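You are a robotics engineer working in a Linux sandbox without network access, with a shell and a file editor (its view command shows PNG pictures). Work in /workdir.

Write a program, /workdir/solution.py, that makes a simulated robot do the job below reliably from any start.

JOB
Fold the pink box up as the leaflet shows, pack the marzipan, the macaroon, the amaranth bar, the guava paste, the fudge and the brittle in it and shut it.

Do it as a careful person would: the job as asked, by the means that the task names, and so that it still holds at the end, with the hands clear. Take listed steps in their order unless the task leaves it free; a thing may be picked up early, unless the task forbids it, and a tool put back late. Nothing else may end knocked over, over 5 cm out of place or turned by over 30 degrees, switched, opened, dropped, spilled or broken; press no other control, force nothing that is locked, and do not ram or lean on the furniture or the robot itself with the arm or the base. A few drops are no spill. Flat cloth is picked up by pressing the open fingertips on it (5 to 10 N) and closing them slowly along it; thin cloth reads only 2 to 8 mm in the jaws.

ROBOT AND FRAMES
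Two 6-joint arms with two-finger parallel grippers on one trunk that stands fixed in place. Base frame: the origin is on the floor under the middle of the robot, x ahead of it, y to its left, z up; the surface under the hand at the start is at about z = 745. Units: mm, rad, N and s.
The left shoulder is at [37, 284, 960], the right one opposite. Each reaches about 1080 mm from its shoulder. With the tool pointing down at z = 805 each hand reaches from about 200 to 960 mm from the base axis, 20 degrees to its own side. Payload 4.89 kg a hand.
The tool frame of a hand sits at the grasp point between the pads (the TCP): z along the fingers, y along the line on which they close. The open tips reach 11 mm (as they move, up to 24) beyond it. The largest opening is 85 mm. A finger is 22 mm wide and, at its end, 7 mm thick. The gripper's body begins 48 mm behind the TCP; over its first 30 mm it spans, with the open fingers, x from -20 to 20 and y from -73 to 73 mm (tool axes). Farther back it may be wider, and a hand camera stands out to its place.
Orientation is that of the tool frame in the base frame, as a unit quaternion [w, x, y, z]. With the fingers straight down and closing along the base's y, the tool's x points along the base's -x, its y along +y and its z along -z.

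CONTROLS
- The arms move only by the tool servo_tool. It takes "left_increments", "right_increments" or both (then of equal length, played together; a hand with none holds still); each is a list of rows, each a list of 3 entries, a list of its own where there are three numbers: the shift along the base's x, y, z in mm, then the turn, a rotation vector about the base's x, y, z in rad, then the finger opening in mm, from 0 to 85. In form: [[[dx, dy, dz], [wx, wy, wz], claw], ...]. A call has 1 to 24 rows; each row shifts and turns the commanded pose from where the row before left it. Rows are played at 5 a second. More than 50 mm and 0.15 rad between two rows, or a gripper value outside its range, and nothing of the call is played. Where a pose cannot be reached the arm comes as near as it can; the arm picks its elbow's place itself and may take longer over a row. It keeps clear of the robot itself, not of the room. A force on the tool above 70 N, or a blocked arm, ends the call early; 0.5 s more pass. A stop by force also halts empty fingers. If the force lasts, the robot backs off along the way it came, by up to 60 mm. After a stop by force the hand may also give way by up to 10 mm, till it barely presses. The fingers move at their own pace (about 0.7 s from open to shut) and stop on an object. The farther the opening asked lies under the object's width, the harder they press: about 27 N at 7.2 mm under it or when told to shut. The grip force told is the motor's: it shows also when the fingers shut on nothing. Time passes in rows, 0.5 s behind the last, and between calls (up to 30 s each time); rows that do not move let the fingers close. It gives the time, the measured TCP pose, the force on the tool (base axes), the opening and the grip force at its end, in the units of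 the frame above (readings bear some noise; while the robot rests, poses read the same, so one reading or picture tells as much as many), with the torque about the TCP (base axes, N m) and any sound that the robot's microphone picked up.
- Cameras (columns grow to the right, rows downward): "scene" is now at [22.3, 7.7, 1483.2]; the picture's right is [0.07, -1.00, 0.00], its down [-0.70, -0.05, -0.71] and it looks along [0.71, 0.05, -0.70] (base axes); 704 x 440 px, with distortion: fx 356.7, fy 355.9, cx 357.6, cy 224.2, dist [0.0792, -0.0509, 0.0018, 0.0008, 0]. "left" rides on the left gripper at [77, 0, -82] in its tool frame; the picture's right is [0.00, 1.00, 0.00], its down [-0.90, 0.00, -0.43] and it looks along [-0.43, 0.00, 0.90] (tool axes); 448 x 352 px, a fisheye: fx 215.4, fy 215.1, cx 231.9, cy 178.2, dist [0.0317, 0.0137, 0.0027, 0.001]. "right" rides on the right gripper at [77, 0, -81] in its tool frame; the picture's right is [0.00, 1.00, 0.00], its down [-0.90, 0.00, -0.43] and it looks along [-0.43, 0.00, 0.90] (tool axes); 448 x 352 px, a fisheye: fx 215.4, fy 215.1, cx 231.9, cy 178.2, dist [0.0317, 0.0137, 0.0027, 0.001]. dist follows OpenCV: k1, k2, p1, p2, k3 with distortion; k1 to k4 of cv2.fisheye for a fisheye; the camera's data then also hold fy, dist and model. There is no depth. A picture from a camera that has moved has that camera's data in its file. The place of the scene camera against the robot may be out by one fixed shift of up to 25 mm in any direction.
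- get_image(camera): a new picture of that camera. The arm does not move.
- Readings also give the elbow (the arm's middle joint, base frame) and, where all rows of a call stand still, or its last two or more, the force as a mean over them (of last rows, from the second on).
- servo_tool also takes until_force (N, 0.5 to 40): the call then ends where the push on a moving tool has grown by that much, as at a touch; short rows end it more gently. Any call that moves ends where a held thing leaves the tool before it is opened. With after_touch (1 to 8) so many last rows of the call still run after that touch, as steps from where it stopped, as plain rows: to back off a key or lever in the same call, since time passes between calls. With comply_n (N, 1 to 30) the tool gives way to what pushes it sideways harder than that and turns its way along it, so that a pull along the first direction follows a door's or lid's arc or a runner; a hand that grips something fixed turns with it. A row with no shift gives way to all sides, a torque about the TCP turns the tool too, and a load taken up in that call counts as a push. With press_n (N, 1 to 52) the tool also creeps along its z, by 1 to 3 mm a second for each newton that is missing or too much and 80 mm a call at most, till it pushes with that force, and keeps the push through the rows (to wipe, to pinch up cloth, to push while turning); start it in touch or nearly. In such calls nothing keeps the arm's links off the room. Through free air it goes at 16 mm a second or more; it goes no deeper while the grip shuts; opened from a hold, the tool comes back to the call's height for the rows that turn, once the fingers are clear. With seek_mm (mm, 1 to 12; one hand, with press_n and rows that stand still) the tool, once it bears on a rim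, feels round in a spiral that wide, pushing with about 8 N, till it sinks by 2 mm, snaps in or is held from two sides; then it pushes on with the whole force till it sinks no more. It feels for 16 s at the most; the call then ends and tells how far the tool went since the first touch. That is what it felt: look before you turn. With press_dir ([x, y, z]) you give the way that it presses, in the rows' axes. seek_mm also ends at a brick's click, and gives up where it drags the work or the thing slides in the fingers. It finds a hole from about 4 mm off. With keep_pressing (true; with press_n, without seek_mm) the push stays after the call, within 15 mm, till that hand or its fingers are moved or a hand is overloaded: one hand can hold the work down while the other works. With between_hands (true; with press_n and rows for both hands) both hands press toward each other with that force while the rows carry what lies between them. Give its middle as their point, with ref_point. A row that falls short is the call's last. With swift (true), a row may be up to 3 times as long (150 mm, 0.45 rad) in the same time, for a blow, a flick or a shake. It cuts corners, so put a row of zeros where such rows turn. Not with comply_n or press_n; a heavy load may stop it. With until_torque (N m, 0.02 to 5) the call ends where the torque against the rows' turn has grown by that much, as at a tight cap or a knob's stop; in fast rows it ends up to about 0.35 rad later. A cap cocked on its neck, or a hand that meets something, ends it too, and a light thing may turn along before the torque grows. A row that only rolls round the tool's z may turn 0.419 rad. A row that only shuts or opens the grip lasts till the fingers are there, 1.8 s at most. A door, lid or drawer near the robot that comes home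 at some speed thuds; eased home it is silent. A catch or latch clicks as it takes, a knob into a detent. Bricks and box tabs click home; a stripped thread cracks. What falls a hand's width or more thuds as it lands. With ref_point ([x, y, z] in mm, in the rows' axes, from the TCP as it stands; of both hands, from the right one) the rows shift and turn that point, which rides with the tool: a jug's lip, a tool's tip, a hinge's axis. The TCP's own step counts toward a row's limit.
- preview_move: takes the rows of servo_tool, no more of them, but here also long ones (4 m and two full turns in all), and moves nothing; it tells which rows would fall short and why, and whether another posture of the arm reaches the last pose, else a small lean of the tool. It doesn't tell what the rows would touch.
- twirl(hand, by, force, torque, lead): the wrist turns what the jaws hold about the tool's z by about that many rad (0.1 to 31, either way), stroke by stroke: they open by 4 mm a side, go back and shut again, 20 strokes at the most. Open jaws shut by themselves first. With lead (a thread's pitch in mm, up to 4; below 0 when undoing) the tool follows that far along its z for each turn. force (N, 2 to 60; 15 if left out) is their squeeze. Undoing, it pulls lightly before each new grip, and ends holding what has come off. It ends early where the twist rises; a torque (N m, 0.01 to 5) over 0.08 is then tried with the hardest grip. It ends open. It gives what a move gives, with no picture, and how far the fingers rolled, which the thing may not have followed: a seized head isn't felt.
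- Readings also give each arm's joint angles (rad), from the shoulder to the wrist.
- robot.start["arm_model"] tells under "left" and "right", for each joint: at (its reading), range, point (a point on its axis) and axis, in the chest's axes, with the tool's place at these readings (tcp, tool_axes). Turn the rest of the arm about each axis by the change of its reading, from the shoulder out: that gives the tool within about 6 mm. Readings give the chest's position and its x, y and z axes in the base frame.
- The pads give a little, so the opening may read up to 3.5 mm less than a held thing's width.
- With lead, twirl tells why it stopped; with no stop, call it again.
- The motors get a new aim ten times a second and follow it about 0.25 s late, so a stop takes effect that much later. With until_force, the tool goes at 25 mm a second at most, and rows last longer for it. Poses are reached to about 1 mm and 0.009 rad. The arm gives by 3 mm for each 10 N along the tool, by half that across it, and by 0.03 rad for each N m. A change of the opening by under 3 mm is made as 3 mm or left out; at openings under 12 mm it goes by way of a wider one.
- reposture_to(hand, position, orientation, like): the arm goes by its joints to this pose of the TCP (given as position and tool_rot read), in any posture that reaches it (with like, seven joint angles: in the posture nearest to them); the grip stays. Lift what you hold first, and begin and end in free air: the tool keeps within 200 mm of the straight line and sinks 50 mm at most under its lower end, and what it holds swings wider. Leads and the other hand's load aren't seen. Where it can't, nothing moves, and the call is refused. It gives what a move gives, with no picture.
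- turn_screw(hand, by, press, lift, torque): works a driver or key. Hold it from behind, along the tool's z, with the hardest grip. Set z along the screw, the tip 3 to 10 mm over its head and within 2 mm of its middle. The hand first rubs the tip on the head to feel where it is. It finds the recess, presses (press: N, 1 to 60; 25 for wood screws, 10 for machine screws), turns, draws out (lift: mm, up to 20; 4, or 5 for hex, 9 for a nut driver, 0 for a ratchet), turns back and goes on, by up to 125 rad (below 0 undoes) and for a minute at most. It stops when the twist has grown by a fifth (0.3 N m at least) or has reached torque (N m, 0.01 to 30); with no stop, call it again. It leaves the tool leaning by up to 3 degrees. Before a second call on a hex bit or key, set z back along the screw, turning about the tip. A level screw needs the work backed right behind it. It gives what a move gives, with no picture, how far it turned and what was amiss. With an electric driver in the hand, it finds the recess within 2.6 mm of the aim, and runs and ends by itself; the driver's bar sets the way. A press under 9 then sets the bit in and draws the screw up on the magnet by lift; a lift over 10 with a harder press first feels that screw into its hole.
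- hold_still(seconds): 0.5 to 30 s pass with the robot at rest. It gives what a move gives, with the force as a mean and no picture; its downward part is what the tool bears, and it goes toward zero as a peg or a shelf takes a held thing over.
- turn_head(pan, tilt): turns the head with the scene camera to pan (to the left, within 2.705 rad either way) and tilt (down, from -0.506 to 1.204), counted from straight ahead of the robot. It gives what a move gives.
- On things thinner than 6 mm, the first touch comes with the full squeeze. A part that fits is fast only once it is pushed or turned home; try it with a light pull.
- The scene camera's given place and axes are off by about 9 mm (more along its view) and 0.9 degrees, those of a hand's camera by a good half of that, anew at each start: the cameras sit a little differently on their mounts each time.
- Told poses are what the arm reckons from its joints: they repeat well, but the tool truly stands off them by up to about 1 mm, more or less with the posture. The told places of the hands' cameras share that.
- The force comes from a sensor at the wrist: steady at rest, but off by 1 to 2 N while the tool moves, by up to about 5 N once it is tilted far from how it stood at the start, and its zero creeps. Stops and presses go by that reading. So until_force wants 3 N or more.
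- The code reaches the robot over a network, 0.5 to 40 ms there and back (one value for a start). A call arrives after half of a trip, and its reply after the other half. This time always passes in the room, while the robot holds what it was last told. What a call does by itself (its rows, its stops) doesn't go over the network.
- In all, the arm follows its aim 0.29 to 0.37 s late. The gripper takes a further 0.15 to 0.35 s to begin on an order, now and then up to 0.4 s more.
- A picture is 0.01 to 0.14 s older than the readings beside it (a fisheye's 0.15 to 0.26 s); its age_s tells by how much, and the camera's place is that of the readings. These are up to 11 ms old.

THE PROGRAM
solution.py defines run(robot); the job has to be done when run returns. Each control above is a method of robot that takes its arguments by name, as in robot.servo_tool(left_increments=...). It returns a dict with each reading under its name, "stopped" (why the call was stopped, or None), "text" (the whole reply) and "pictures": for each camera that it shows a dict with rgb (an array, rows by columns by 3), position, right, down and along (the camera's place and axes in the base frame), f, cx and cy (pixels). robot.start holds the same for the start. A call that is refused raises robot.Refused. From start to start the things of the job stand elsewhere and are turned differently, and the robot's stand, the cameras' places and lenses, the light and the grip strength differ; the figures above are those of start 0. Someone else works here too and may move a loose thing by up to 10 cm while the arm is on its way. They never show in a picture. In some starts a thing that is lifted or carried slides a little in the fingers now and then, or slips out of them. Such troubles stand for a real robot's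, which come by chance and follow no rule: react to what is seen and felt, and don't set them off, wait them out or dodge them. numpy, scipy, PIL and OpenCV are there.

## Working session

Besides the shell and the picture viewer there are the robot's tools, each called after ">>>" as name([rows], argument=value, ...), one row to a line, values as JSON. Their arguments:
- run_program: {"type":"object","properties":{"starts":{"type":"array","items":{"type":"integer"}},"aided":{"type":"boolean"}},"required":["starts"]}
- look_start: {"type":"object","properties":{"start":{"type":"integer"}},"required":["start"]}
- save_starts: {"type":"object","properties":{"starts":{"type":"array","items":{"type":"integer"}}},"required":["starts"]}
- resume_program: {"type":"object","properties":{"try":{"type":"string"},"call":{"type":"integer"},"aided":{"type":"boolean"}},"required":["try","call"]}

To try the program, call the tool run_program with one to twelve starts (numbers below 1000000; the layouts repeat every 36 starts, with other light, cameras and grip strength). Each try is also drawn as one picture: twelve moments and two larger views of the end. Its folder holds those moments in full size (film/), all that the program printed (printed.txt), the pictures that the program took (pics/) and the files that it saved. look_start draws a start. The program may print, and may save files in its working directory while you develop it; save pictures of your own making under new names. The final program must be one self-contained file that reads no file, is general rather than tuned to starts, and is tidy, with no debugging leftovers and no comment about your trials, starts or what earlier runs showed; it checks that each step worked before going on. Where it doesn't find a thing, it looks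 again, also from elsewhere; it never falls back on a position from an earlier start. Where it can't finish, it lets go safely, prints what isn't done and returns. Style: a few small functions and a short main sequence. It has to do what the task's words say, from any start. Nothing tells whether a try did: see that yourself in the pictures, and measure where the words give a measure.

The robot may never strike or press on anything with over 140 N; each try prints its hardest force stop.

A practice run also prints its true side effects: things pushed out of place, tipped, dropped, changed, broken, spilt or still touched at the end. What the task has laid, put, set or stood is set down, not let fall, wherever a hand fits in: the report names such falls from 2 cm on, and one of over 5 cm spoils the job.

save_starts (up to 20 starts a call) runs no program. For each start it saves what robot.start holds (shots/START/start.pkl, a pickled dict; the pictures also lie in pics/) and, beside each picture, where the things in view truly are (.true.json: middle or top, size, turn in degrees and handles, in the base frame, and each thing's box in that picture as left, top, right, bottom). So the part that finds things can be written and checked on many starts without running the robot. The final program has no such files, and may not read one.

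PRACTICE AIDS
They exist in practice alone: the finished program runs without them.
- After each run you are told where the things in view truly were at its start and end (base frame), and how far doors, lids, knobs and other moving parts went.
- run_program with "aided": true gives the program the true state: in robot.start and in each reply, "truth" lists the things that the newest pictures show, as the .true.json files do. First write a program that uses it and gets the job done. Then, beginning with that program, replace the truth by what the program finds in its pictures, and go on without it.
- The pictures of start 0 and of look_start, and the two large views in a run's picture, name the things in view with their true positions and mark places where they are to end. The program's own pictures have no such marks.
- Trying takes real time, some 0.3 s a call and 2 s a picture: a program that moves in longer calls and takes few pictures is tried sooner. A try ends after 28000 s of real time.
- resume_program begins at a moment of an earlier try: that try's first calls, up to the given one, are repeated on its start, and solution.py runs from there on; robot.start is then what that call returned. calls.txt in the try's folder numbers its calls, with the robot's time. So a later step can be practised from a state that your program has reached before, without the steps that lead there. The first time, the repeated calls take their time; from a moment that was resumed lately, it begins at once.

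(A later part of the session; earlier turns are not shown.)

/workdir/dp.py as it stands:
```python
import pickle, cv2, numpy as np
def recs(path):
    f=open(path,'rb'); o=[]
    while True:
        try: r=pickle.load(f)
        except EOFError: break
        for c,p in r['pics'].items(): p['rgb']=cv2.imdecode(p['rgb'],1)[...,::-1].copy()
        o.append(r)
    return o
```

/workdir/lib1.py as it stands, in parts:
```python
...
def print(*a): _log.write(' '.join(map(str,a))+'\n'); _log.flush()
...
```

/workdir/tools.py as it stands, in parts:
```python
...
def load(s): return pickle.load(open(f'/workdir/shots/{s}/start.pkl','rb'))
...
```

```bash
cd /workdir && cat src/b_see.py; ls; ls src
```

```text
# ---------------------------------------------------------------- seeing

def around(outline, spacing=9):
    """Points all along a closed outline."""
    corners = np.array(outline, float)
    return np.vstack([np.linspace(a, b, 1 + int(np.linalg.norm(b - a) / spacing), endpoint=False)
                      for a, b in zip(corners, np.roll(corners, -1, 0))])


def blank_panels():
    """Each panel's parent, a point on its crease, the way it extends and its outline, all when flat."""
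    def strip(parent, start, end, wide, narrow):
        return parent, (0, start), EY * np.sign(end), [(-wide, start), (wide, start), (narrow, end), (-narrow, end)]

    panels = {"floor": strip(None, -96.6, 96.6, 91.5, 91.5),
              "front": strip("floor", -96.6, -146.8, 92, 92), "top": strip("front", -146.8, -153.4, 89, 89),
              "inner": strip("top", -153.4, -200, 88, 85), "back": strip("floor", 96.6, 146.7, 89.5, 89.5),
              "lid": strip("back", 146.7, 329.7, 87.1, 87.1), ("flap", 0): strip("lid", 329.7, 369.3, 82, 69)}
    for side in (-1, 1):
        wall = [(91.5, -93.2), (139.3, -93.2), (139.3, 93.2), (91.5, 93.2)]
        wing = [(87.1, 153), (95, 156), (106, 165), (117, 180), (127.3, 198), (127.3, 304), (87.1, 319)]
        panels["side", side] = "floor", (side * 91.5, 0), side * EX, vec(side, 1) * wall
        panels["flap", side] = "lid", (side * 87.1, 0), side * EX, vec(side, 1) * wing
        panels["tab", side] = "inner", (0, -200), -EY, vec(side, 1) * [(34, -200), (67, -200), (66, -203), (35, -203)]
        for end in (-1, 1):
            ear = [(93, 93.2), (138.5, 93.2), (137.8, 130 - end), (129.5, 150 - end), (93, 150 - end)]
            panels["ear", side, end] = ("side", side), (0, end * 93.2), end * EY, vec(side, end) * ear
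    return {name: (parent, vec(*crease, 1.5), np.cross(way, UP), around(outline))
            for name, (parent, crease, way, outline) in panels.items()}


PANELS = blank_panels()


def box_outlines(place, folds):
    """The outlines of both faces of every panel of the box, folded so far, in the base frame."""
    frames, outlines = {None: (rz(place[2]), vec(place[0], place[1], TABLE_Z))}, {}
    for name, (parent, crease, axis, flat) in PANELS.items():
        turn, origin = frames[parent]
        folded = turn @ cv2.Rodrigues(axis * np.radians(folds.get(name, 0)))[0]
        frames[name] = folded, origin + (turn - folded) @ crease
        outlines[name] = [np.c_[flat, np.full(len(flat), z)] @ folded.T + frames[name][1] for z in (0, 3)]
    return outlines


def sample(image, pixels):
    flat = pixels.reshape(-1, pixels.shape[-2], 2).astype(np.float32)
    return cv2.remap(image, flat, None, cv2.INTER_LINEAR).reshape(pixels.shape[:-1] + image.shape[2:])


def grid(xs, ys, z):
    return np.stack(np.broadcast_arrays(xs[:, None], ys[None, :], float(z)), -1)


class View:
    """A hand camera's picture. Its colours are logarithms against the table's wood: red over green,
    blue over green, and green. The mount is the camera's error in place and turn, and woods
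    gathers how the wood has looked to that camera."""

    def __init__(self, picture, mount, woods, edge):
        self.picture, self.mount = picture, mount
        self.position, self.axes = vec(*picture["position"]), np.array([picture[k] for k in ("right", "down", "along")])
        red, green, blue = cv2.split(np.log(cv2.GaussianBlur(np.float32(picture["rgb"]), (0, 0), 0.7) + 8))
        colour = np.dstack([red - green, blue - green, green])
        table = sample(colour, self.project(grid(np.arange(20, 380, 8) + edge, np.arange(-350, 600, 8), TABLE_Z)))
        table = table[table[..., 2] > 4.2]
        if len(table) < 50:
            table = colour.reshape(-1, 3)
        woods.append(np.median(table[table[:, 1] <= np.percentile(table[:, 1], 35)], 0))
        self.colour = colour - np.median(woods, 0)
        reddish, _, light = cv2.split(self.colour)
        hidden = np.uint8((light < -0.55) & (reddish < 0.1) | (light < -1.7))       # fingers, and the lens's rim
        self.clear = np.float32(cv2.dilate(hidden, np.ones((3, 3))) == 0)

    def project(self, points, change=0):
        mount, lens = self.mount + change, self.picture
        x, y, z = np.moveaxis(((points - self.position) @ self.axes.T - mount[:3]) @ cv2.Rodrigues(np.radians(mount[3:]))[0], -1, 0)
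        radius = np.hypot(x, y) + 1e-9
        angle = np.arctan2(radius, z)
        scale = angle * np.polyval([*lens["dist"][::-1], 1], np.minimum(angle, 1.6) ** 2) / radius
        return np.stack([lens["f"] * x * scale + lens["cx"], lens["fy"] * y * scale + lens["cy"]], -1)

    def silhouette(self, outlines):
        """The box's mask, which of its outlines' points lie on the mask's rim, and the rim's normals there."""
        faces = [self.project(face) for pair in outlines.values() for face in pair]
        mask = np.zeros(np.multiply(self.clear.shape, 2), np.uint8)
        for face in faces + [(a + b) / 2 for a, b in zip(faces[::2], faces[1::2])]:
            cv2.fillPoly(mask, [np.int32(face * 16 + 4)], 1, shift=3)
        pixels = np.vstack(faces)
        normals = np.vstack([np.roll(face, 1, 0) - np.roll(face, -1, 0) for face in faces]) @ [[0, 1], [-1, 0]]
        normals /= np.linalg.norm(normals, axis=1, keepdims=True) + 1e-9
        covered = sample(mask, 2 * (pixels[:, None] + normals[:, None] * vec(-5, -1, 1, 5)[:, None]) + 0.5).astype(int)
        way = covered @ [1, 1, -1, -1] / 2
        rim = (np.abs(way) == 1) & (sample(self.clear, pixels[:, None] + normals[:, None] * vec(-3, 0, 3)[:, None]).min(1) > 0.9)
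        return mask[::2, ::2], rim, (normals * way[:, None])[rim]

    def pinkness(self):
        """From -1 to 1: what could be card, before it is known how the card looks in this picture."""
        reddish, bluish, light = cv2.split(self.colour)
        return np.clip(np.minimum((bluish - 0.14) / 0.08, (light - 1.3 * reddish + 1.15) / 0.2), -1, 1) * self.clear

    def likeness(self, core, hull):
        """From -1 to 1: whether a pixel's colour is commoner within the core or next to the hull."""
        cells = np.clip((self.colour - (-0.5, -0.5, -1.8)) / (0.06, 0.05, 0.12), 0, 23).astype(int) @ [576, 24, 1]
        inside = cv2.erode(core, np.ones((5, 5))) * self.clear
        beside = (cv2.dilate(hull, np.ones((41, 41))) - cv2.dilate(hull, np.ones((5, 5)))) * self.clear
        within, without = (gaussian_filter(np.bincount(cells.ravel(), part.ravel(), 24 ** 3).reshape(24, 24, 24), 0.8).ravel()
                           / (part.sum() + 1) + 1e-5 for part in (inside, beside))
        return np.float32((within - without) / (within + without))[cells] * self.clear


def stacked(outlines):
    return np.vstack([face for pair in outlines.values() for face in pair])


def search_box(views, place, folds, reach, turns):
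    """The place, up to so far from the given one, where the box's rim best parts pink from the rest."""
    steps = np.arange(-reach, reach + 1, 12)
    shifts, best = grid(steps, steps, 0).reshape(-1, 1, 3), (-np.inf, place)
    pinks = [cv2.GaussianBlur(view.pinkness(), (0, 0), 3) for view in views]
    for turn in np.arange(-turns, turns + 1, 6):
        outlines, score = box_outlines(place + (0, 0, turn), folds), np.zeros(len(shifts))
        for view, pink in zip(views, pinks):
            _, rim, normals = view.silhouette(outlines)
            if rim.sum() > 20:
                pixels, out = view.project(stacked(outlines)[rim][::4] + shifts), 7 * normals[::4]
                score += (sample(pink, pixels - out) - sample(pink, pixels + out)).sum(1)
        best = max(best, (score.max(), place + shifts[score.argmax(), 0] + (0, 0, turn)), key=lambda pair: pair[0])
    return best[1]


def fit_box(views, start, folds, spread, mounts=()):
    """Fits the box's place, and the given mounts, to the rims in the views.
    Returns the place and the share of the rims that was found where it belongs."""
    place, spread = start, vec(spread, spread, spread / 3, *[4, 4, 4, 0.5, 0.5, 0.5] * len(mounts))
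    for reach in (16, 12, 8, 5, 4, 4):
        outlines, slopes, misses = box_outlines(place, folds), [], []
        points, moved = stacked(outlines), [stacked(box_outlines(place + 0.1 * unit, folds)) for unit in np.eye(3)]
        for view in views:
            mask, rim, normals = view.silhouette(outlines)
            if rim.sum() < 10:
                continue
            pixels, offsets = view.project(points[rim]), np.arange(-reach - 3, reach + 4)
            across = sample(view.likeness(mask, mask), pixels[:, None] + normals[:, None] * offsets[:, None])
            at = 3 + np.cumsum(across, 1)[:, 3:-3].argmax(1)
            near = np.take_along_axis(across, at[:, None] + np.arange(-2, 4), 1)
            sharp = near[:, :2].mean(1) - near[:, -2:].mean(1) > 0.7
            misses.append(np.where(sharp, offsets[at] + 0.5 + near[:, 1:5].sum(1) / 2, 99))
            others = [view.project(other[rim]) for other in moved] + [
                view.project(points[rim], 0.1 * unit * (mount is view.mount)) for mount in mounts for unit in np.eye(6)]
            slopes.append(np.array([((other - pixels) * normals).sum(1) / 0.1 for other in others]).T)
        if not misses:
            return start, 0
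        slopes, misses, step = np.vstack(slopes), np.concatenate(misses), np.zeros(len(spread))
        for _ in range(4):
            weighted = slopes.T * (misses < 99) / (1 + ((misses - slopes @ step) / (reach / 4)) ** 2) ** 2 / 4
            drift = np.concatenate([place - start, *mounts])
            step = np.linalg.solve(weighted @ slopes + np.diag(spread ** -2.0), weighted @ misses - drift / spread ** 2)
        place = place + step[:3]
        for mount, change in zip(mounts, step[3:].reshape(-1, 6)):
            mount += change
    return place, (np.abs(misses) < 2.5).sum() / max(len(misses), 80)


def evidence(views, place, before, after):
    """From -1 to 1: whether the views show the box with the folds before or with those after."""
    votes = area = 0
    for view in views:
        old, new = (view.silhouette(box_outlines(place, folds))[0] for folds in (before, after))
        change = cv2.morphologyEx(old ^ new, cv2.MORPH_OPEN, np.ones((4, 4))) * (2.0 * new - 1) * view.clear
        votes, area = votes + (view.likeness(old & new, old | new) * change).sum(), area + np.abs(change).sum()
    return votes / (area + 100)


def table_edge(views):
    """The x at which the dark floor gives way to the table's top."""
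    xs, score = np.arange(440, 800, 2), 0
    for view in views:
        pixels = view.project(grid(xs, np.arange(-250, 450, 6), TABLE_Z))
        light, seen = sample(view.colour, pixels)[..., 2], sample(np.ones_like(view.clear), pixels) > 0.99
        score += (np.tanh((light[6:] - light[:-6]) / 0.5) * (seen[6:] & seen[:-6])).sum(1)
    return xs[3 + score.argmax()]
L
c1.py
c2.py
c3.py
c4.py
c5.py
c5.txt
c6.py
c7.py
c8.py
dp.py
e1.py
edge0.py
exp.py
fake.py
fk.py
geo.py
lay.py
lg
lib0.py
lib1.py
mk
o1.py
pics
pt.py
runs
s1.py
s10.py
s11.py
s12.py
s2.py
s3.py
s4.py
s5.py
s6.py
s7.py
s8.py
s9.py
scan.py
shots
solution.py
src
st.py
start0
steps.py
sv.py
sv2.py
t.png
tools.py
v.py
v9.py
view
views.py
a_core.py
b_eyes.py
b_see.py
b_see_aided.py
b_sweets.py
c_job.py
old_b_sweets_027.txt
old_c_job_022.txt
old_c_job_024.txt
old_c_job_024b.txt
x_grip.py
z_dev.py
```

```bash
cd /workdir && sed -n 85,290p src/c_job.py; cat src/x_grip.py
```

```text
        eyes.check(drag_spots(arms, 0, 140, 85))
        gain = np.clip(0.92 * (shift * weight @ shift) / max(1, (eyes.place - start) * weight @ shift), 1, 2.2)
        say('   cmd', shift.round(), 'moved', (eyes.place - start).round(), 'gain %.2f' % gain)  #dev
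    raise Failed("the blank does not slide to the table's edge")


def place_blank(arms, eyes):
    eyes.survey()
    eyes.check(drag_spots(arms, 0, 140, 85))
    slide_blank(arms, eyes, (12, 25, 6))
    eyes.calibrate()
    for _ in range(3):
        slide_blank(arms, eyes, (5, 14, 3))
        arms.go(LEFT, (vec(-50, 140, 150), FINGERS_ACROSS, 85))
        if pin(arms, eyes, RIGHT, -55, rx(35) @ rz(90) @ DOWN, {LEFT: (vec(-50, 40, 130), FINGERS_ACROSS, 85)}):
            return
    raise Failed("the blank does not stay in place")


# ---------------------------------------------------------------- sides and ears

def peel_far_side(arms, hinge):
    """Lifts the far side off the table by the friction of a pad pushed against its edge."""
    turn, pad, width = ry(5) @ FINGERS_ACROSS, tip(60, 1), 47.8
    start = hinge + EX * (width + 9) - UP * 1.2
    arms.go(LEFT, (start + UP * 70, turn, 60, pad))
    start = start + UP * arms.touch_down({LEFT: (start, turn, 60, pad)}, 3)[LEFT]
    pushed = start - EX * 11
    arms.go(LEFT, (start, turn, 60, pad), (pushed, turn, 60, pad), step=4)
    show(arms, 'at edge z %.1f' % start[2], LEFT)  #dev
    arms.press(LEFT, 16, -EX, rows=6)
    arms.go(LEFT, *[(pushed - EX * width + (width - a / 48) * vec(cos(a), 0, sin(a)), turn, 60, pad)
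                    for a in np.linspace(8, 48, 6)], step=10)
    show(arms, 'peeled', LEFT)  #dev
    arms.shift(LEFT, vec(22, 0, 3))
    arms.settle(LEFT)


def fold_side(arms, side):
    """Folds a side up and well over, so that it springs back to upright."""
    hinge, out = vec(side * 91.5, 10, 0), side * EX

    def on_face(a, radius):
        return hinge + UP * 1.5 + radius * (out * cos(a) + UP * sin(a)) + 1.5 * (out * sin(a) - UP * cos(a))

    def under_edge(a, tilt):
        turn = ry(side * tilt) @ FINGERS_ACROSS
        return on_face(a, 47.8) + turn[:, 2] * 14 - out * 1.0, turn, 60, tip(60, side)

    def over(a):
        gap = np.interp(a, [88, 120], [60, 30])
        return on_face(a, 39), ry(side * 5) @ FINGERS_ACROSS, gap, tip(gap, side)

    if side > 0:
        peel_far_side(arms, hinge)
        rise = [under_edge(a, 5) for a in np.arange(20, 84, 9)]
    else:                               # this side overhangs the table's edge
        rise = [under_edge(a, np.interp(a, [0, 83], [45, 5])) for a in np.arange(-7, 84, 9)]
    first, rest = rise[0][0], rise[0][1:]
    outside = first + out * (12 if side > 0 else 23)
    arms.go(LEFT, (outside + UP * (25 if side > 0 else 70), *rest), (outside, *rest), *rise,
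            *[over(a) for a in np.linspace(88, 146, 8)], STAY, STAY)
    show(arms, 'over', LEFT)  #dev
    arms.wait(4)
    arms.go(LEFT, *[over(a) for a in (130, 113, 96, 80)],
            *[(hinge + out * 22 + UP * z, over(0)[1], 60, tip(60, side)) for z in (40, 75)])


def fold_sides(arms, eyes):
    for side in (-1, 1):
        attempt(arms, eyes, {LEFT: (vec(side * 50, 40, 130), FINGERS_ACROSS, 85)}, {("side", side): 79}, fold_side, side)


def fold_ear(arms, hand, side, end, turn):
    """Sweeps an ear inward with one finger, then pinches it flat against its side."""
    inner = -1 if turn[0, 1] * side > 0 else 1
    pivot = vec(side * 93.5, end * 93.2, 18)

    def sweep(a):
        along, normal = vec(-side * sin(a), end * cos(a), 0), vec(side * cos(a), end * sin(a), 0)
        clear = 1.5 + 11 * abs(normal @ turn[:, 0]) + 3.5 * abs(normal @ turn[:, 1])
        gap = np.interp(a, [0, 80], [16, 55])
        return pivot + along * 40 + normal * clear, turn, gap, tip(gap, inner) + EY * inner * 3.5

    def pinch(gap, lift=0):
        return vec(side * 91.5, end * 67.2, 18 + lift), turn, gap, tip(gap, -inner)

    first = sweep(-20)
    arms.go(hand, (first[0] + UP * 55, *first[1:]), first, *[sweep(a) for a in np.linspace(-7, 125, 10)],
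            *[pinch(gap) for gap in (40, 30, 22, 17)], STAY, STAY)
    show(arms, 'ear over', hand)  #dev
    arms.go(hand, pinch(25), pinch(25), pinch(25, 56))


def fold_ears(arms, eyes):
    spots = {LEFT: (vec(0, 70, 140), FINGERS_ACROSS, 85)}
    for side in (1, -1):
        attempt(arms, eyes, spots, {("ear", side, 1): 86}, fold_ear, LEFT, side, 1, FINGERS_ACROSS)
    turn = rx(27) @ rz(90) @ DOWN
    spots = {RIGHT: (vec(0, -110, 130), turn, 85)}
    arms.let_go(RIGHT)
    eyes.check(spots)
    if not any(pin(arms, eyes, LEFT, 45, rx(-25) @ FINGERS_ACROSS, spots) for _ in range(3)):
        raise Failed("the box does not stay in place")
    for side in (1, -1):
        attempt(arms, eyes, spots, {("ear", side, -1): 86}, fold_ear, RIGHT, side, -1, turn)


# ---------------------------------------------------------------- the double front wall

def front_pose(y, z, tilt, gap, x=0):
    """The right hand's outer pad, so far inward from the front hinge and so high."""
    return FRONT_HINGE + vec(x, y, z), rx(tilt) @ ry(-15) @ DOWN, gap, tip(gap, -1, 8)


def wall_pose(y, z, tilt, gap):
    return front_pose(y, z, tilt, gap, -50)


def grip_near_side(arms):
    point, turn = vec(-91.5, 35, 16), rx(-15) @ FINGERS_ACROSS
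    arms.let_go(LEFT)
    arms.go(LEFT, (point + UP * 70, turn, 40), (point, turn, 40))
    arms.go(LEFT, (point, turn, 0))
    show(arms, 'side grip', LEFT)  #dev
    if arms.gap(LEFT) < 1.5:
        raise Failed("the near side is not in the fingers")


def raise_front(arms):
    """Tips the box to get a finger under the front strip, and stands the strip up."""
    def arc(a):
        radius = np.interp(a, [0, 50, 100], [92, 86, 80])
        return front_pose(-radius * cos(a), radius * sin(a), np.interp(a, [30, 90], [33, 10]), 60)

    grip_near_side(arms)
    arms.go(RIGHT, (vec(0, -160, 130), rx(22) @ DOWN, 60), front_pose(-116, 110, 33, 60), front_pose(-116, 40, 33, 60))
    arms.shift(LEFT, UP * 33, step=15)
    show(arms, 'box lifted')  #dev
    arms.go(RIGHT, front_pose(-116, 3, 33, 60), STAY, STAY, front_pose(-92, 3, 33, 60), front_pose(-92, 6, 33, 60))
    arms.shift(LEFT, -UP * 33, step=15)
    arms.bear_down(LEFT, 18)
    arms.go(RIGHT, *[arc(a) for a in range(10, 91, 8)])
    show(arms, 'front up', RIGHT)  #dev
    arms.go(RIGHT, *[arc(a) for a in (75, 60, 45)], front_pose(-100, 60, 0, 60), front_pose(-110, 70, 0, 60))


def roll_front(arms):
    """Breaks the two top creases in turn by rolling the strip over the ears with the closed fingers."""
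    def over_top(a):
        clear = 1.5 + 4 * abs(cos(a + 35))
        return 24 * sin(a) - clear * cos(a), 51.7 + 24 * cos(a) + clear * sin(a), 35

    def way(*points):
        return [front_pose(*point, 0, -30) for point in points]

    arms.go(RIGHT, *way((-112, 125, 20), (-100, 40, 35), *[(-76 * cos(a) - 5, 76 * sin(a), 35) for a in range(40, 91, 10)],
                        *[over_top(a) for a in range(15, 91, 15)]), STAY, STAY)
    show(arms, 'rolled', RIGHT)  #dev
    arms.wait(2)
    arms.go(RIGHT, *way((38, 53, 0), (38, 20, 0)), STAY, STAY, step=6)
    show(arms, 'pushed', RIGHT)  #dev
    arms.wait(1)
    arms.go(RIGHT, *way((38, 55, 0), (20, 125, 0)), step=20)


def double_front(arms):
    """Folds the inner wall down between the right fingers, and shuts them on the wall."""
    def fold(a):
        z = np.interp(a, [40, 90], [36, 14])
        reach = vec(1 + 6.6 * min(1, a / 90) + 38 * sin(a) - 1.5 * cos(a), 51.7 + 38 * cos(a) + 1.5 * sin(a) - z)
        return wall_pose(-1, z, heading(reach), np.linalg.norm(reach))

    arms.go(RIGHT, *[wall_pose(*p) for p in ((-85, 110, 30, 85), (-85, 85, 30, 85), (-56, 26, 30, 85), (-25, 26, 30, 85),
                                             (-10, 32, 30, 85), (-1, 36, 30, 85), (-1, 36, 60, 85), (-1, 36, 60, 70))], STAY, STAY)
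    show(arms, 'wall up', RIGHT)  #dev
    arms.go(RIGHT, *[fold(a) for a in (40, 55, 70, 80, 90)], STAY, *[fold(a) for a in (100, 110, 120, 130, 140, 148)], STAY, STAY)
    show(arms, 'fold 148', RIGHT)  #dev
    arms.go(RIGHT, *[wall_pose(-1.5, *p) for p in ((18, 4, 26), (20, 0, 22), (21, 0, 18), (22, 0, 14))], *[STAY] * 3)


def lock_front(arms):
    """Presses on the wall's top while the right hand lets the shut wall slip, till the tabs click into the floor."""
    top, turn, clicks = vec(58, -90, 57), rx(-14) @ ry(9) @ FINGERS_ACROSS, arms.clicks
    for newtons in (34, 41, 48, 48):
        arms.go(RIGHT, wall_pose(3.3, 22, 0, 0), *[STAY] * 5)
        show(arms, 'clamped', RIGHT)  #dev
        arms.let_go(LEFT)
        if arms.clicks > clicks:
            break
        if newtons == 34:
            arms.go(LEFT, (vec(50, 30, 110), turn, 0))
        arms.go(LEFT, (top + UP * 30, turn, 0), (top + UP * 10, turn, 0), STAY, (top, turn, 0))
        arms.bear_down(LEFT, newtons)
        show(arms, 'pressed')  #dev
        arms.go(RIGHT, wall_pose(3.3, 14, 0, 0), STAY, wall_pose(3.3, 21, 0, 0), step=3)
        show(arms, 'slid')  #dev
        arms.go(RIGHT, wall_pose(-3, 21, 0, 14), *[STAY] * 4)
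        show(arms, 'opened')  #dev
        arms.let_go(LEFT)
        if arms.clicks > clicks:
            break
    arms.go(RIGHT, wall_pose(-17, 22, 0, 40), *[STAY] * 3, wall_pose(-17, 70, 0, 40))
    arms.go(LEFT, (vec(50, 20, 120), turn))


def run(robot):
    try:
        arms=Arms(robot); arms.wait(0.5)
        def z():
            r=robot.get_image(camera='right'); absorb(r); t=TRUTH['guava paste']; return f"z{t['centre'][2]:.0f}t{t['tilt']}"
        def f(): return f"{arms.gap(RIGHT):.1f}/{arms.last['right_finger_force']:.1f}"
        say('start',f(),z(),arms.height(RIGHT))
        for asked in (29.8,29,28.3,28.3,28.3,27.5,27.5,27.5):
            arms.grip(RIGHT,42); arms.grip(RIGHT,asked); o=f'{asked} {f()} {z()}'
            arms.shift(RIGHT,UP*12); o+=f' up {f()} {z()}'
            for k in range(2):
                arms.go(RIGHT,*[(arms.aim[RIGHT][0]-arms.origin+d,None,None,vec(0,0,0)) for d in (EY*35,0*EY)]); o+=f' sh {f()} {z()}'
            arms.wait(4); o+=f' wait {f()} {z()}'
            arms.shift(RIGHT,-UP*12); say(o)
    except Exception as e: say(traceback.format_exc()); print('CRASH',repr(e)[:100])
```

```bash
cd /workdir && cat s10.py; cat s7.py; grep -n "" runs/032_start50/log.txt | tail -40 | cut -c1-260
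```

```text
import sys, numpy as np, cv2
from dp import recs
from tools import sheet, up
ims=[];lab=[]
def add(run,ts,h):
    R=recs(f'runs/{run}/data.pkl')
    for t in ts:
        r=min((r for r in R if h in r['pics']),key=lambda r:abs(r['t']-t)); ims.append(r['pics'][h]['rgb']); lab.append(f"{run[9:]} {r['t']}")
for a in sys.argv[1:]:
    run,h,ts=a.split(':'); add(run,map(float,ts.split(',')),{'l':'left','r':'right'}[h])
sheet(ims,4,'/tmp/a.png',lab)
import sys,glob,numpy as np
from dp import recs
for d in sorted(sum([glob.glob(f'runs/{k}*/data.pkl') for k in sys.argv[1:]],[])):
    R=recs(d); prev={}; o=[]
    for r in R:
        for n,t in r.get('truth',{}).items():
            if 'centre' not in t or n.startswith('pink box'): continue
            c=np.array(t['centre'])
            if n in prev and np.linalg.norm(c-prev[n][0])>8 and not (r['tag'].startswith('down') and n in r['tag']): o.append(f"{n} {prev[n][1]}..{t['t']} {np.round(c-prev[n][0])} z{c[2]:.0f} [{r['tag']}]")
            prev[n]=c,t['t']
    print(d,[x for x in o if '[down' not in x or 'z76' in x or 'board' in x][:6])
17:[62.6] LOOK [687.  213.  -13.5] q0.93 err [-1.  -2.   0.5] box 688 215 y-14 
18:   cmd [-7.  5. -4.] moved [-2.  3. -2.] gain 2.17
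19:[74.2] hold |r [-1 -45 7] F[-6 -7 33] g0 box 688 215 y-14 
20:[76.8] LOOK [687.4 215.7 -13.5] q0.97 err [-0.6  0.7  0.5] box 688 215 y-14 
21:[84.4] over |l [-46 9 30] F[-4 -1 8] g30 box 689 215 y-14 lbe=-5 lfe=-5 ls=137 
22:[92.3] LOOK [688.  213.1 -13.8] q0.84 err [-1.  -1.9  0.2] box 689 215 y-14 ls=79 
23:   evidence 0.85 {('side', -1): 79}
24:[99.0] at edge z -1.5 |l [110 10 3] F[10 0 0] g62 box 689 215 y-14 ls=79 
25:[102.8] peeled |l [92 10 40] F[10 1 4] g62 box 688 215 y-13 ls=79 rs=49 
26:[109.3] over |l [47 10 29] F[3 -1 8] g30 box 688 216 y-13 ls=79 rbe=-5 rfe=-5 rs=138 
27:[117.2] LOOK [687.4 214.1 -13.9] q0.91 err [-1.6 -1.9 -0.9] box 689 216 y-13 ls=79 rs=80 
28:   evidence 0.94 {('side', 1): 79}
29:   STOPPED stopped in row 21 (left hand): the held thing left the tool; the commanded pose is now the
30:[123.2] ear over |l [83 67 18] F[3 -1 0] g17 box 688 216 y-13 ls=79 rbe=161 rs=91 
31:[126.7] LOOK [687.5 214.  -13.1] q0.91 err [-0.5 -2.  -0.1] box 688 216 y-13 ls=79 rbe=87 rs=80 
32:   evidence 0.90 {('ear', 1, 1): 86}
33:   STOPPED stopped in row 22 (left hand): the held thing left the tool; the commanded pose is now the
34:[133.2] ear over |l [-83 67 18] F[-1 -1 0] g17 box 689 215 y-13 lbe=160 ls=89 rs=80 
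35:[136.4] LOOK [689.5 213.6 -13.6] q0.91 err [-0.5 -1.4 -0.6] box 690 215 y-13 lbe=88 ls=80 rs=80 
36:   evidence 0.88 {('ear', -1, 1): 86}
37:[140.7] LOOK [688.6 215.3 -13.6] q0.96 err [-1.4  0.3 -0.6] box 690 215 y-13 lbe=88 rbe=87 
38:[149.1] hold |l [0 35 7] F[-9 -4 32] g0 box 690 215 y-13 lbe=88 ls=80 rbe=87 rs=80 
39:[151.3] LOOK [689.5 215.5 -13.6] q0.97 err [-0.5  0.5 -0.6] box 690 215 y-13 lbe=88 ls=80 rbe=87 rs=80 
40:   STOPPED stopped in row 22 (right hand): the held thing left the tool; the commanded pose is now th
41:[157.9] ear over |r [84 -67 18] F[5 -1 -2] g17 box 690 215 y-14 lbe=88 ls=79 rbe=87 rfe=159 rs=92 
42:[161.2] LOOK [687.9 216.  -14.2] q0.98 err [-2.1  1.  -0.2] box 690 215 y-14 lbe=88 ls=79 rbe=87 rfe=87 rs=80 
43:   evidence 0.90 {('ear', 1, -1): 86}
44:[167.0] ear over |r [-84 -68 18] F[1 -1 -2] g17 box 691 215 y-14 lbe=88 lfe=159 ls=87 rbe=87 rs=80 
45:[170.1] LOOK [689.7 216.1 -14.1] q0.96 err [-1.3  1.1 -0.1] box 691 215 y-14 lbe=88 lfe=84 ls=80 rbe=87 rfe=87 rs=80 
46:   evidence 0.88 {('ear', -1, -1): 86}
47:   ASTRAY left [-0.7  0.1 -4.4]
48:[177.7] side grip |l [-91 35 16] F[0 0 0] g0 box 690 213 y-15 lbe=88 lfe=84 ls=54 rfe=87 
49:   FAILED raise_front
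50:[184.0] LOOK [687.9 211.5 -15.5] q0.85 err [-1.1 -1.5 -0.5] box 689 213 y-15 lbe=88 lfe=84 ls=56 rfe=87 
51:   evidence -0.70 {'front': 39, ('side', -1): 90}
52:[189.6] side grip |l [-92 34 16] F[0 0 2] g0 box 733 205 y-14 z766 t12 bw=3 lbe=88 lfe=84 ls=25 rfe=87 
53:   FAILED raise_front
54:[192.8] LOOK [689.9 209.5 -11.2] q0.34 err [-43.1   4.5   2.8] box 733 205 y-14 z761 t9 bw=2 lbe=88 lfe=84 ls=23 rfe=87 
55:[194.9] LOOK [689.8 210.4  -9.5] q0.26 err [-44.2   5.4   4.5] box 734 205 y-14 z759 t8 bw=2 lbe=88 lfe=84 ls=21 
56:[197.0] LOOK [691.8 211.6 -13.5] q0.34 err [-42.2   7.6   0.5] box 734 204 y-14 z756 t6 lbe=88 lfe=84 ls=19 rbe=87 rs=80 
```

```bash
cd /workdir && python - <<'E'
import pickle,glob
f=sorted(glob.glob('shots/*/start.pkl'))[0]
s=pickle.load(open(f,'rb'))
for j in s['arm_model']['right']['joints'] if 'joints' in s['arm_model']['right'] else s['arm_model']['right']: print(j)
E
grep -n "held thing\|LOST\|grip \|down " runs/032_start52/log.txt | tail -22 | cut -c1-200; grep -n "held thing\|LOST\|grip \|down " runs/032_start54/log.txt | tail -16 | cut -c1-200; python s7.py 032
```

```text
at
range
point
axis
slides
tcp
tool_axes
44:[158.7] side grip |l [-91 35 17] F[-1 0 0] g3 box 683 302 y-18 lbe=85 lfe=84 ls=90 rfe=86 
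54:   STOPPED stopped in row 14 (right hand): the held thing left the tool; the commanded pose is now th
93:   grip marzipan 40.0 9.1
94:[404.7] down marzipan |r [37 -26 11] F[0 -1 3] g40 box 707 193 y18 fw=89 iw=86 lfe=90 ls=90 rbe=86 rfe=90 rs=90 wt=93 
98:   grip macaroon 39.2 0.1
99:   grip macaroon 37.2 0.0
100:   grip macaroon 36.4 0.1
101:   LOST macaroon
103:   grip macaroon 42.4 17.5
104:[443.0] down macaroon |r [-35 -27 10] F[-1 -1 1] g42 box 707 193 y18 fw=89 iw=86 lbe=85 lfe=90 ls=90 rfe=90 rs=90 wt=93 
108:   grip amaranth bar 34.0 18.1
109:[465.4] down amaranth bar |r [37 4 15] F[-2 1 5] g34 box 707 193 y18 bw=30 fw=89 iw=86 ls=90 rbe=86 rfe=90 rs=90 wt=93 
113:   STOPPED stopped in row 1 (right hand): the held thing left the tool; the commanded pose is now the
114:   grip guava paste 30.4 1.2
115:[489.9] down guava paste |r [-35 3 12] F[-1 0 2] g30 box 707 193 y18 bw=30 fw=89 iw=86 lbe=85 lfe=90 ls=90 rs=90 wt=93 
119:   grip fudge 28.0 18.3
120:   STOPPED stopped in row 2 (right hand): the held thing left the tool; the commanded pose is now the
121:   LOST fudge
123:   grip fudge 28.0 18.7
124:[525.6] down fudge |r [38 58 13] F[-1 -1 3] g28 box 707 193 y18 bw=30 iw=86 lbe=85 ls=90 lf=84 rbe=86 rs=90 wt=93 
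128:   grip brittle 32.0 17.0
129:[547.2] down brittle |r [-35 57 13] F[-1 -1 1] g32 box 707 193 y18 bw=30 iw=86 lbe=85 lfe=90 ls=90 lf=84 rbe=86 rs=90 
102:[439.5] down marzipan |r [37 -26 11] F[-1 0 0] g39 box 709 170 y17 fw=89 iw=89 lfe=90 ls=89 rbe=86 rfe=90 rs=89 wt=90 
106:   grip macaroon 42.4 16.5
107:[459.9] down macaroon |r [-34 -26 11] F[0 -1 -1] g42 box 709 170 y17 fw=89 iw=89 lbe=90 lfe=90 ls=89 lf=84 rfe=90 wt=90 
111:   grip amaranth bar 34.0 17.3
112:[484.0] down amaranth bar |r [38 4 12] F[0 0 -1] g34 box 709 170 y18 bw=31 fw=89 iw=89 ls=89 rbe=86 rfe=90 rs=89 wt=90 
116:   STOPPED stopped in row 1 (right hand): the held thing left the tool; the commanded pose is now the
117:   grip guava paste 30.0 0.2
118:   grip guava paste 28.3 1.1
119:   LOST guava paste
121:   grip guava paste 29.6 0.6
122:   grip guava paste 27.9 1.4
123:   STOPPED stopped in row 8 (right hand): the held thing left the tool; the commanded pose is now the
124:   LOST guava paste
131:   LOST guava paste
134:   LOST guava paste
137:   LOST guava paste
runs/032_start37/data.pkl []
runs/032_start40/data.pkl []
runs/032_start43/data.pkl ['amaranth bar None..None [-64. -25.   0.] z763 [down macaroon]']
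runs/032_start45/data.pkl []
runs/032_start46/data.pkl []
runs/032_start47/data.pkl []
runs/032_start50/data.pkl []
runs/032_start52/data.pkl ['macaroon None..None [19. 25.  0.] z764 [down marzipan]', 'fudge None..None [-15.   7.   0.] z763 [down guava paste]']
runs/032_start53/data.pkl []
runs/032_start54/data.pkl []
runs/032_start55/data.pkl []
runs/032_start56/data.pkl ['guava paste None..None [-37.  47.   0.] z763 [down amaranth bar]']
```

```bash
cd /workdir && python - <<'E'
import pickle,glob,numpy as np
f=sorted(glob.glob('shots/*/start.pkl'))[0]
s=pickle.load(open(f,'rb'))
print(np.round(s['arm_model']['right']['range'],2).tolist(), s['arm_model']['right']['at'])
E
sed -n 90,125p runs/032_start52/log.txt | cut -c1-200
```

```text
[[-2.97, 2.97], [-1.66, 1.95], [0.0, 0.0], [0.03, 2.86], [-1.15, 4.76], [-2.97, 2.97], [-3.05, 3.05]] [-0.07208, 0.12549, 0.0, 1.78809, 1.9141, 1.57115, -0.07226]
   ASTRAY right [ 0.2 -0.4 -8.3]
[389.6] LOOK [704.1 194.5  16.7] q0.73 err [-2.9  1.5 -1.3] box 707 193 y18 fw=89 iw=86 lfe=90 ls=90 lf=84 rfe=90 rs=90 wt=93 
   sweets  | marz 0.74 e2 | maca 0.58 e4 | amar 0.44 e3 | guav 0.49 e5 | fudg 0.19 e31 | brit 0.05 e133
   grip marzipan 40.0 9.1
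[404.7] down marzipan |r [37 -26 11] F[0 -1 3] g40 box 707 193 y18 fw=89 iw=86 lfe=90 ls=90 rbe=86 rfe=90 rs=90 wt=93 
[409.0] LOOK [704.7 194.6  16.6] q0.78 err [-2.3  1.6 -1.4] box 707 193 y18 fw=89 iw=86 lfe=90 ls=90 lf=84 rfe=90 rs=90 wt=93 
   at  marz [39 -27 11]
   sweets  | maca 0.64 e3 | amar 0.45 e3 | guav 0.51 e20 | fudg 0.18 e27
   grip macaroon 39.2 0.1
   grip macaroon 37.2 0.0
   grip macaroon 36.4 0.1
   LOST macaroon
   sweets  | maca 0.53 e4 | amar 0.45 e3 | guav 0.55 e3 | fudg 0.16 e30
   grip macaroon 42.4 17.5
[443.0] down macaroon |r [-35 -27 10] F[-1 -1 1] g42 box 707 193 y18 fw=89 iw=86 lbe=85 lfe=90 ls=90 rfe=90 rs=90 wt=93 
[447.3] LOOK [704.  194.2  16.6] q0.77 err [-3.   1.2 -1.4] box 707 193 y18 fw=89 iw=86 lfe=90 ls=90 lf=84 rfe=90 rs=90 wt=93 
   at  marz [40 -27 11] maca [-31 -27 13]
   sweets  | amar 0.53 e1 | guav 0.47 e1 | fudg 0.60 e4 | brit 0.40 e3
   grip amaranth bar 34.0 18.1
[465.4] down amaranth bar |r [37 4 15] F[-2 1 5] g34 box 707 193 y18 bw=30 fw=89 iw=86 ls=90 rbe=86 rfe=90 rs=90 wt=93 
[470.1] LOOK [704.7 194.6  16.7] q0.80 err [-2.3  1.6 -1.3] box 707 193 y18 fw=89 iw=86 lfe=90 ls=90 lf=84 rfe=90 rs=90 wt=93 
   at  marz [41 -49 11] maca [-32 -27 13] amar [38 4 12]
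   sweets  | guav 0.56 e1 | fudg 0.56 e6 | brit 0.38 e3
   STOPPED stopped in row 1 (right hand): the held thing left the tool; the commanded pose is now the
   grip guava paste 30.4 1.2
[489.9] down guava paste |r [-35 3 12] F[-1 0 2] g30 box 707 193 y18 bw=30 fw=89 iw=86 lbe=85 lfe=90 ls=90 rs=90 wt=93 
[494.5] LOOK [704.2 194.4  16.6] q0.81 err [-2.8  1.4 -1.4] box 707 193 y18 fw=89 iw=86 lfe=90 ls=90 lf=84 rfe=90 rs=90 wt=93 
   at  marz [41 -49 11] maca [-29 -48 13] amar [38 4 12] guav [-33 3 12]
   sweets  | fudg 0.66 e2 | brit 0.27 e3
   grip fudge 28.0 18.3
   STOPPED stopped in row 2 (right hand): the held thing left the tool; the commanded pose is now the
   LOST fudge
   sweets  | fudg 0.75 e1 | brit 0.18 e3
   grip fudge 28.0 18.7
[525.6] down fudge |r [38 58 13] F[-1 -1 3] g28 box 707 193 y18 bw=30 iw=86 lbe=85 ls=90 lf=84 rbe=86 rs=90 wt=93 
[531.1] LOOK [704.2 194.6  16.7] q0.80 err [-2.8  1.6 -1.3] box 707 193 y18 fw=89 iw=86 lfe=90 ls=90 lf=84 rfe=90 rs=90 wt=93 
```

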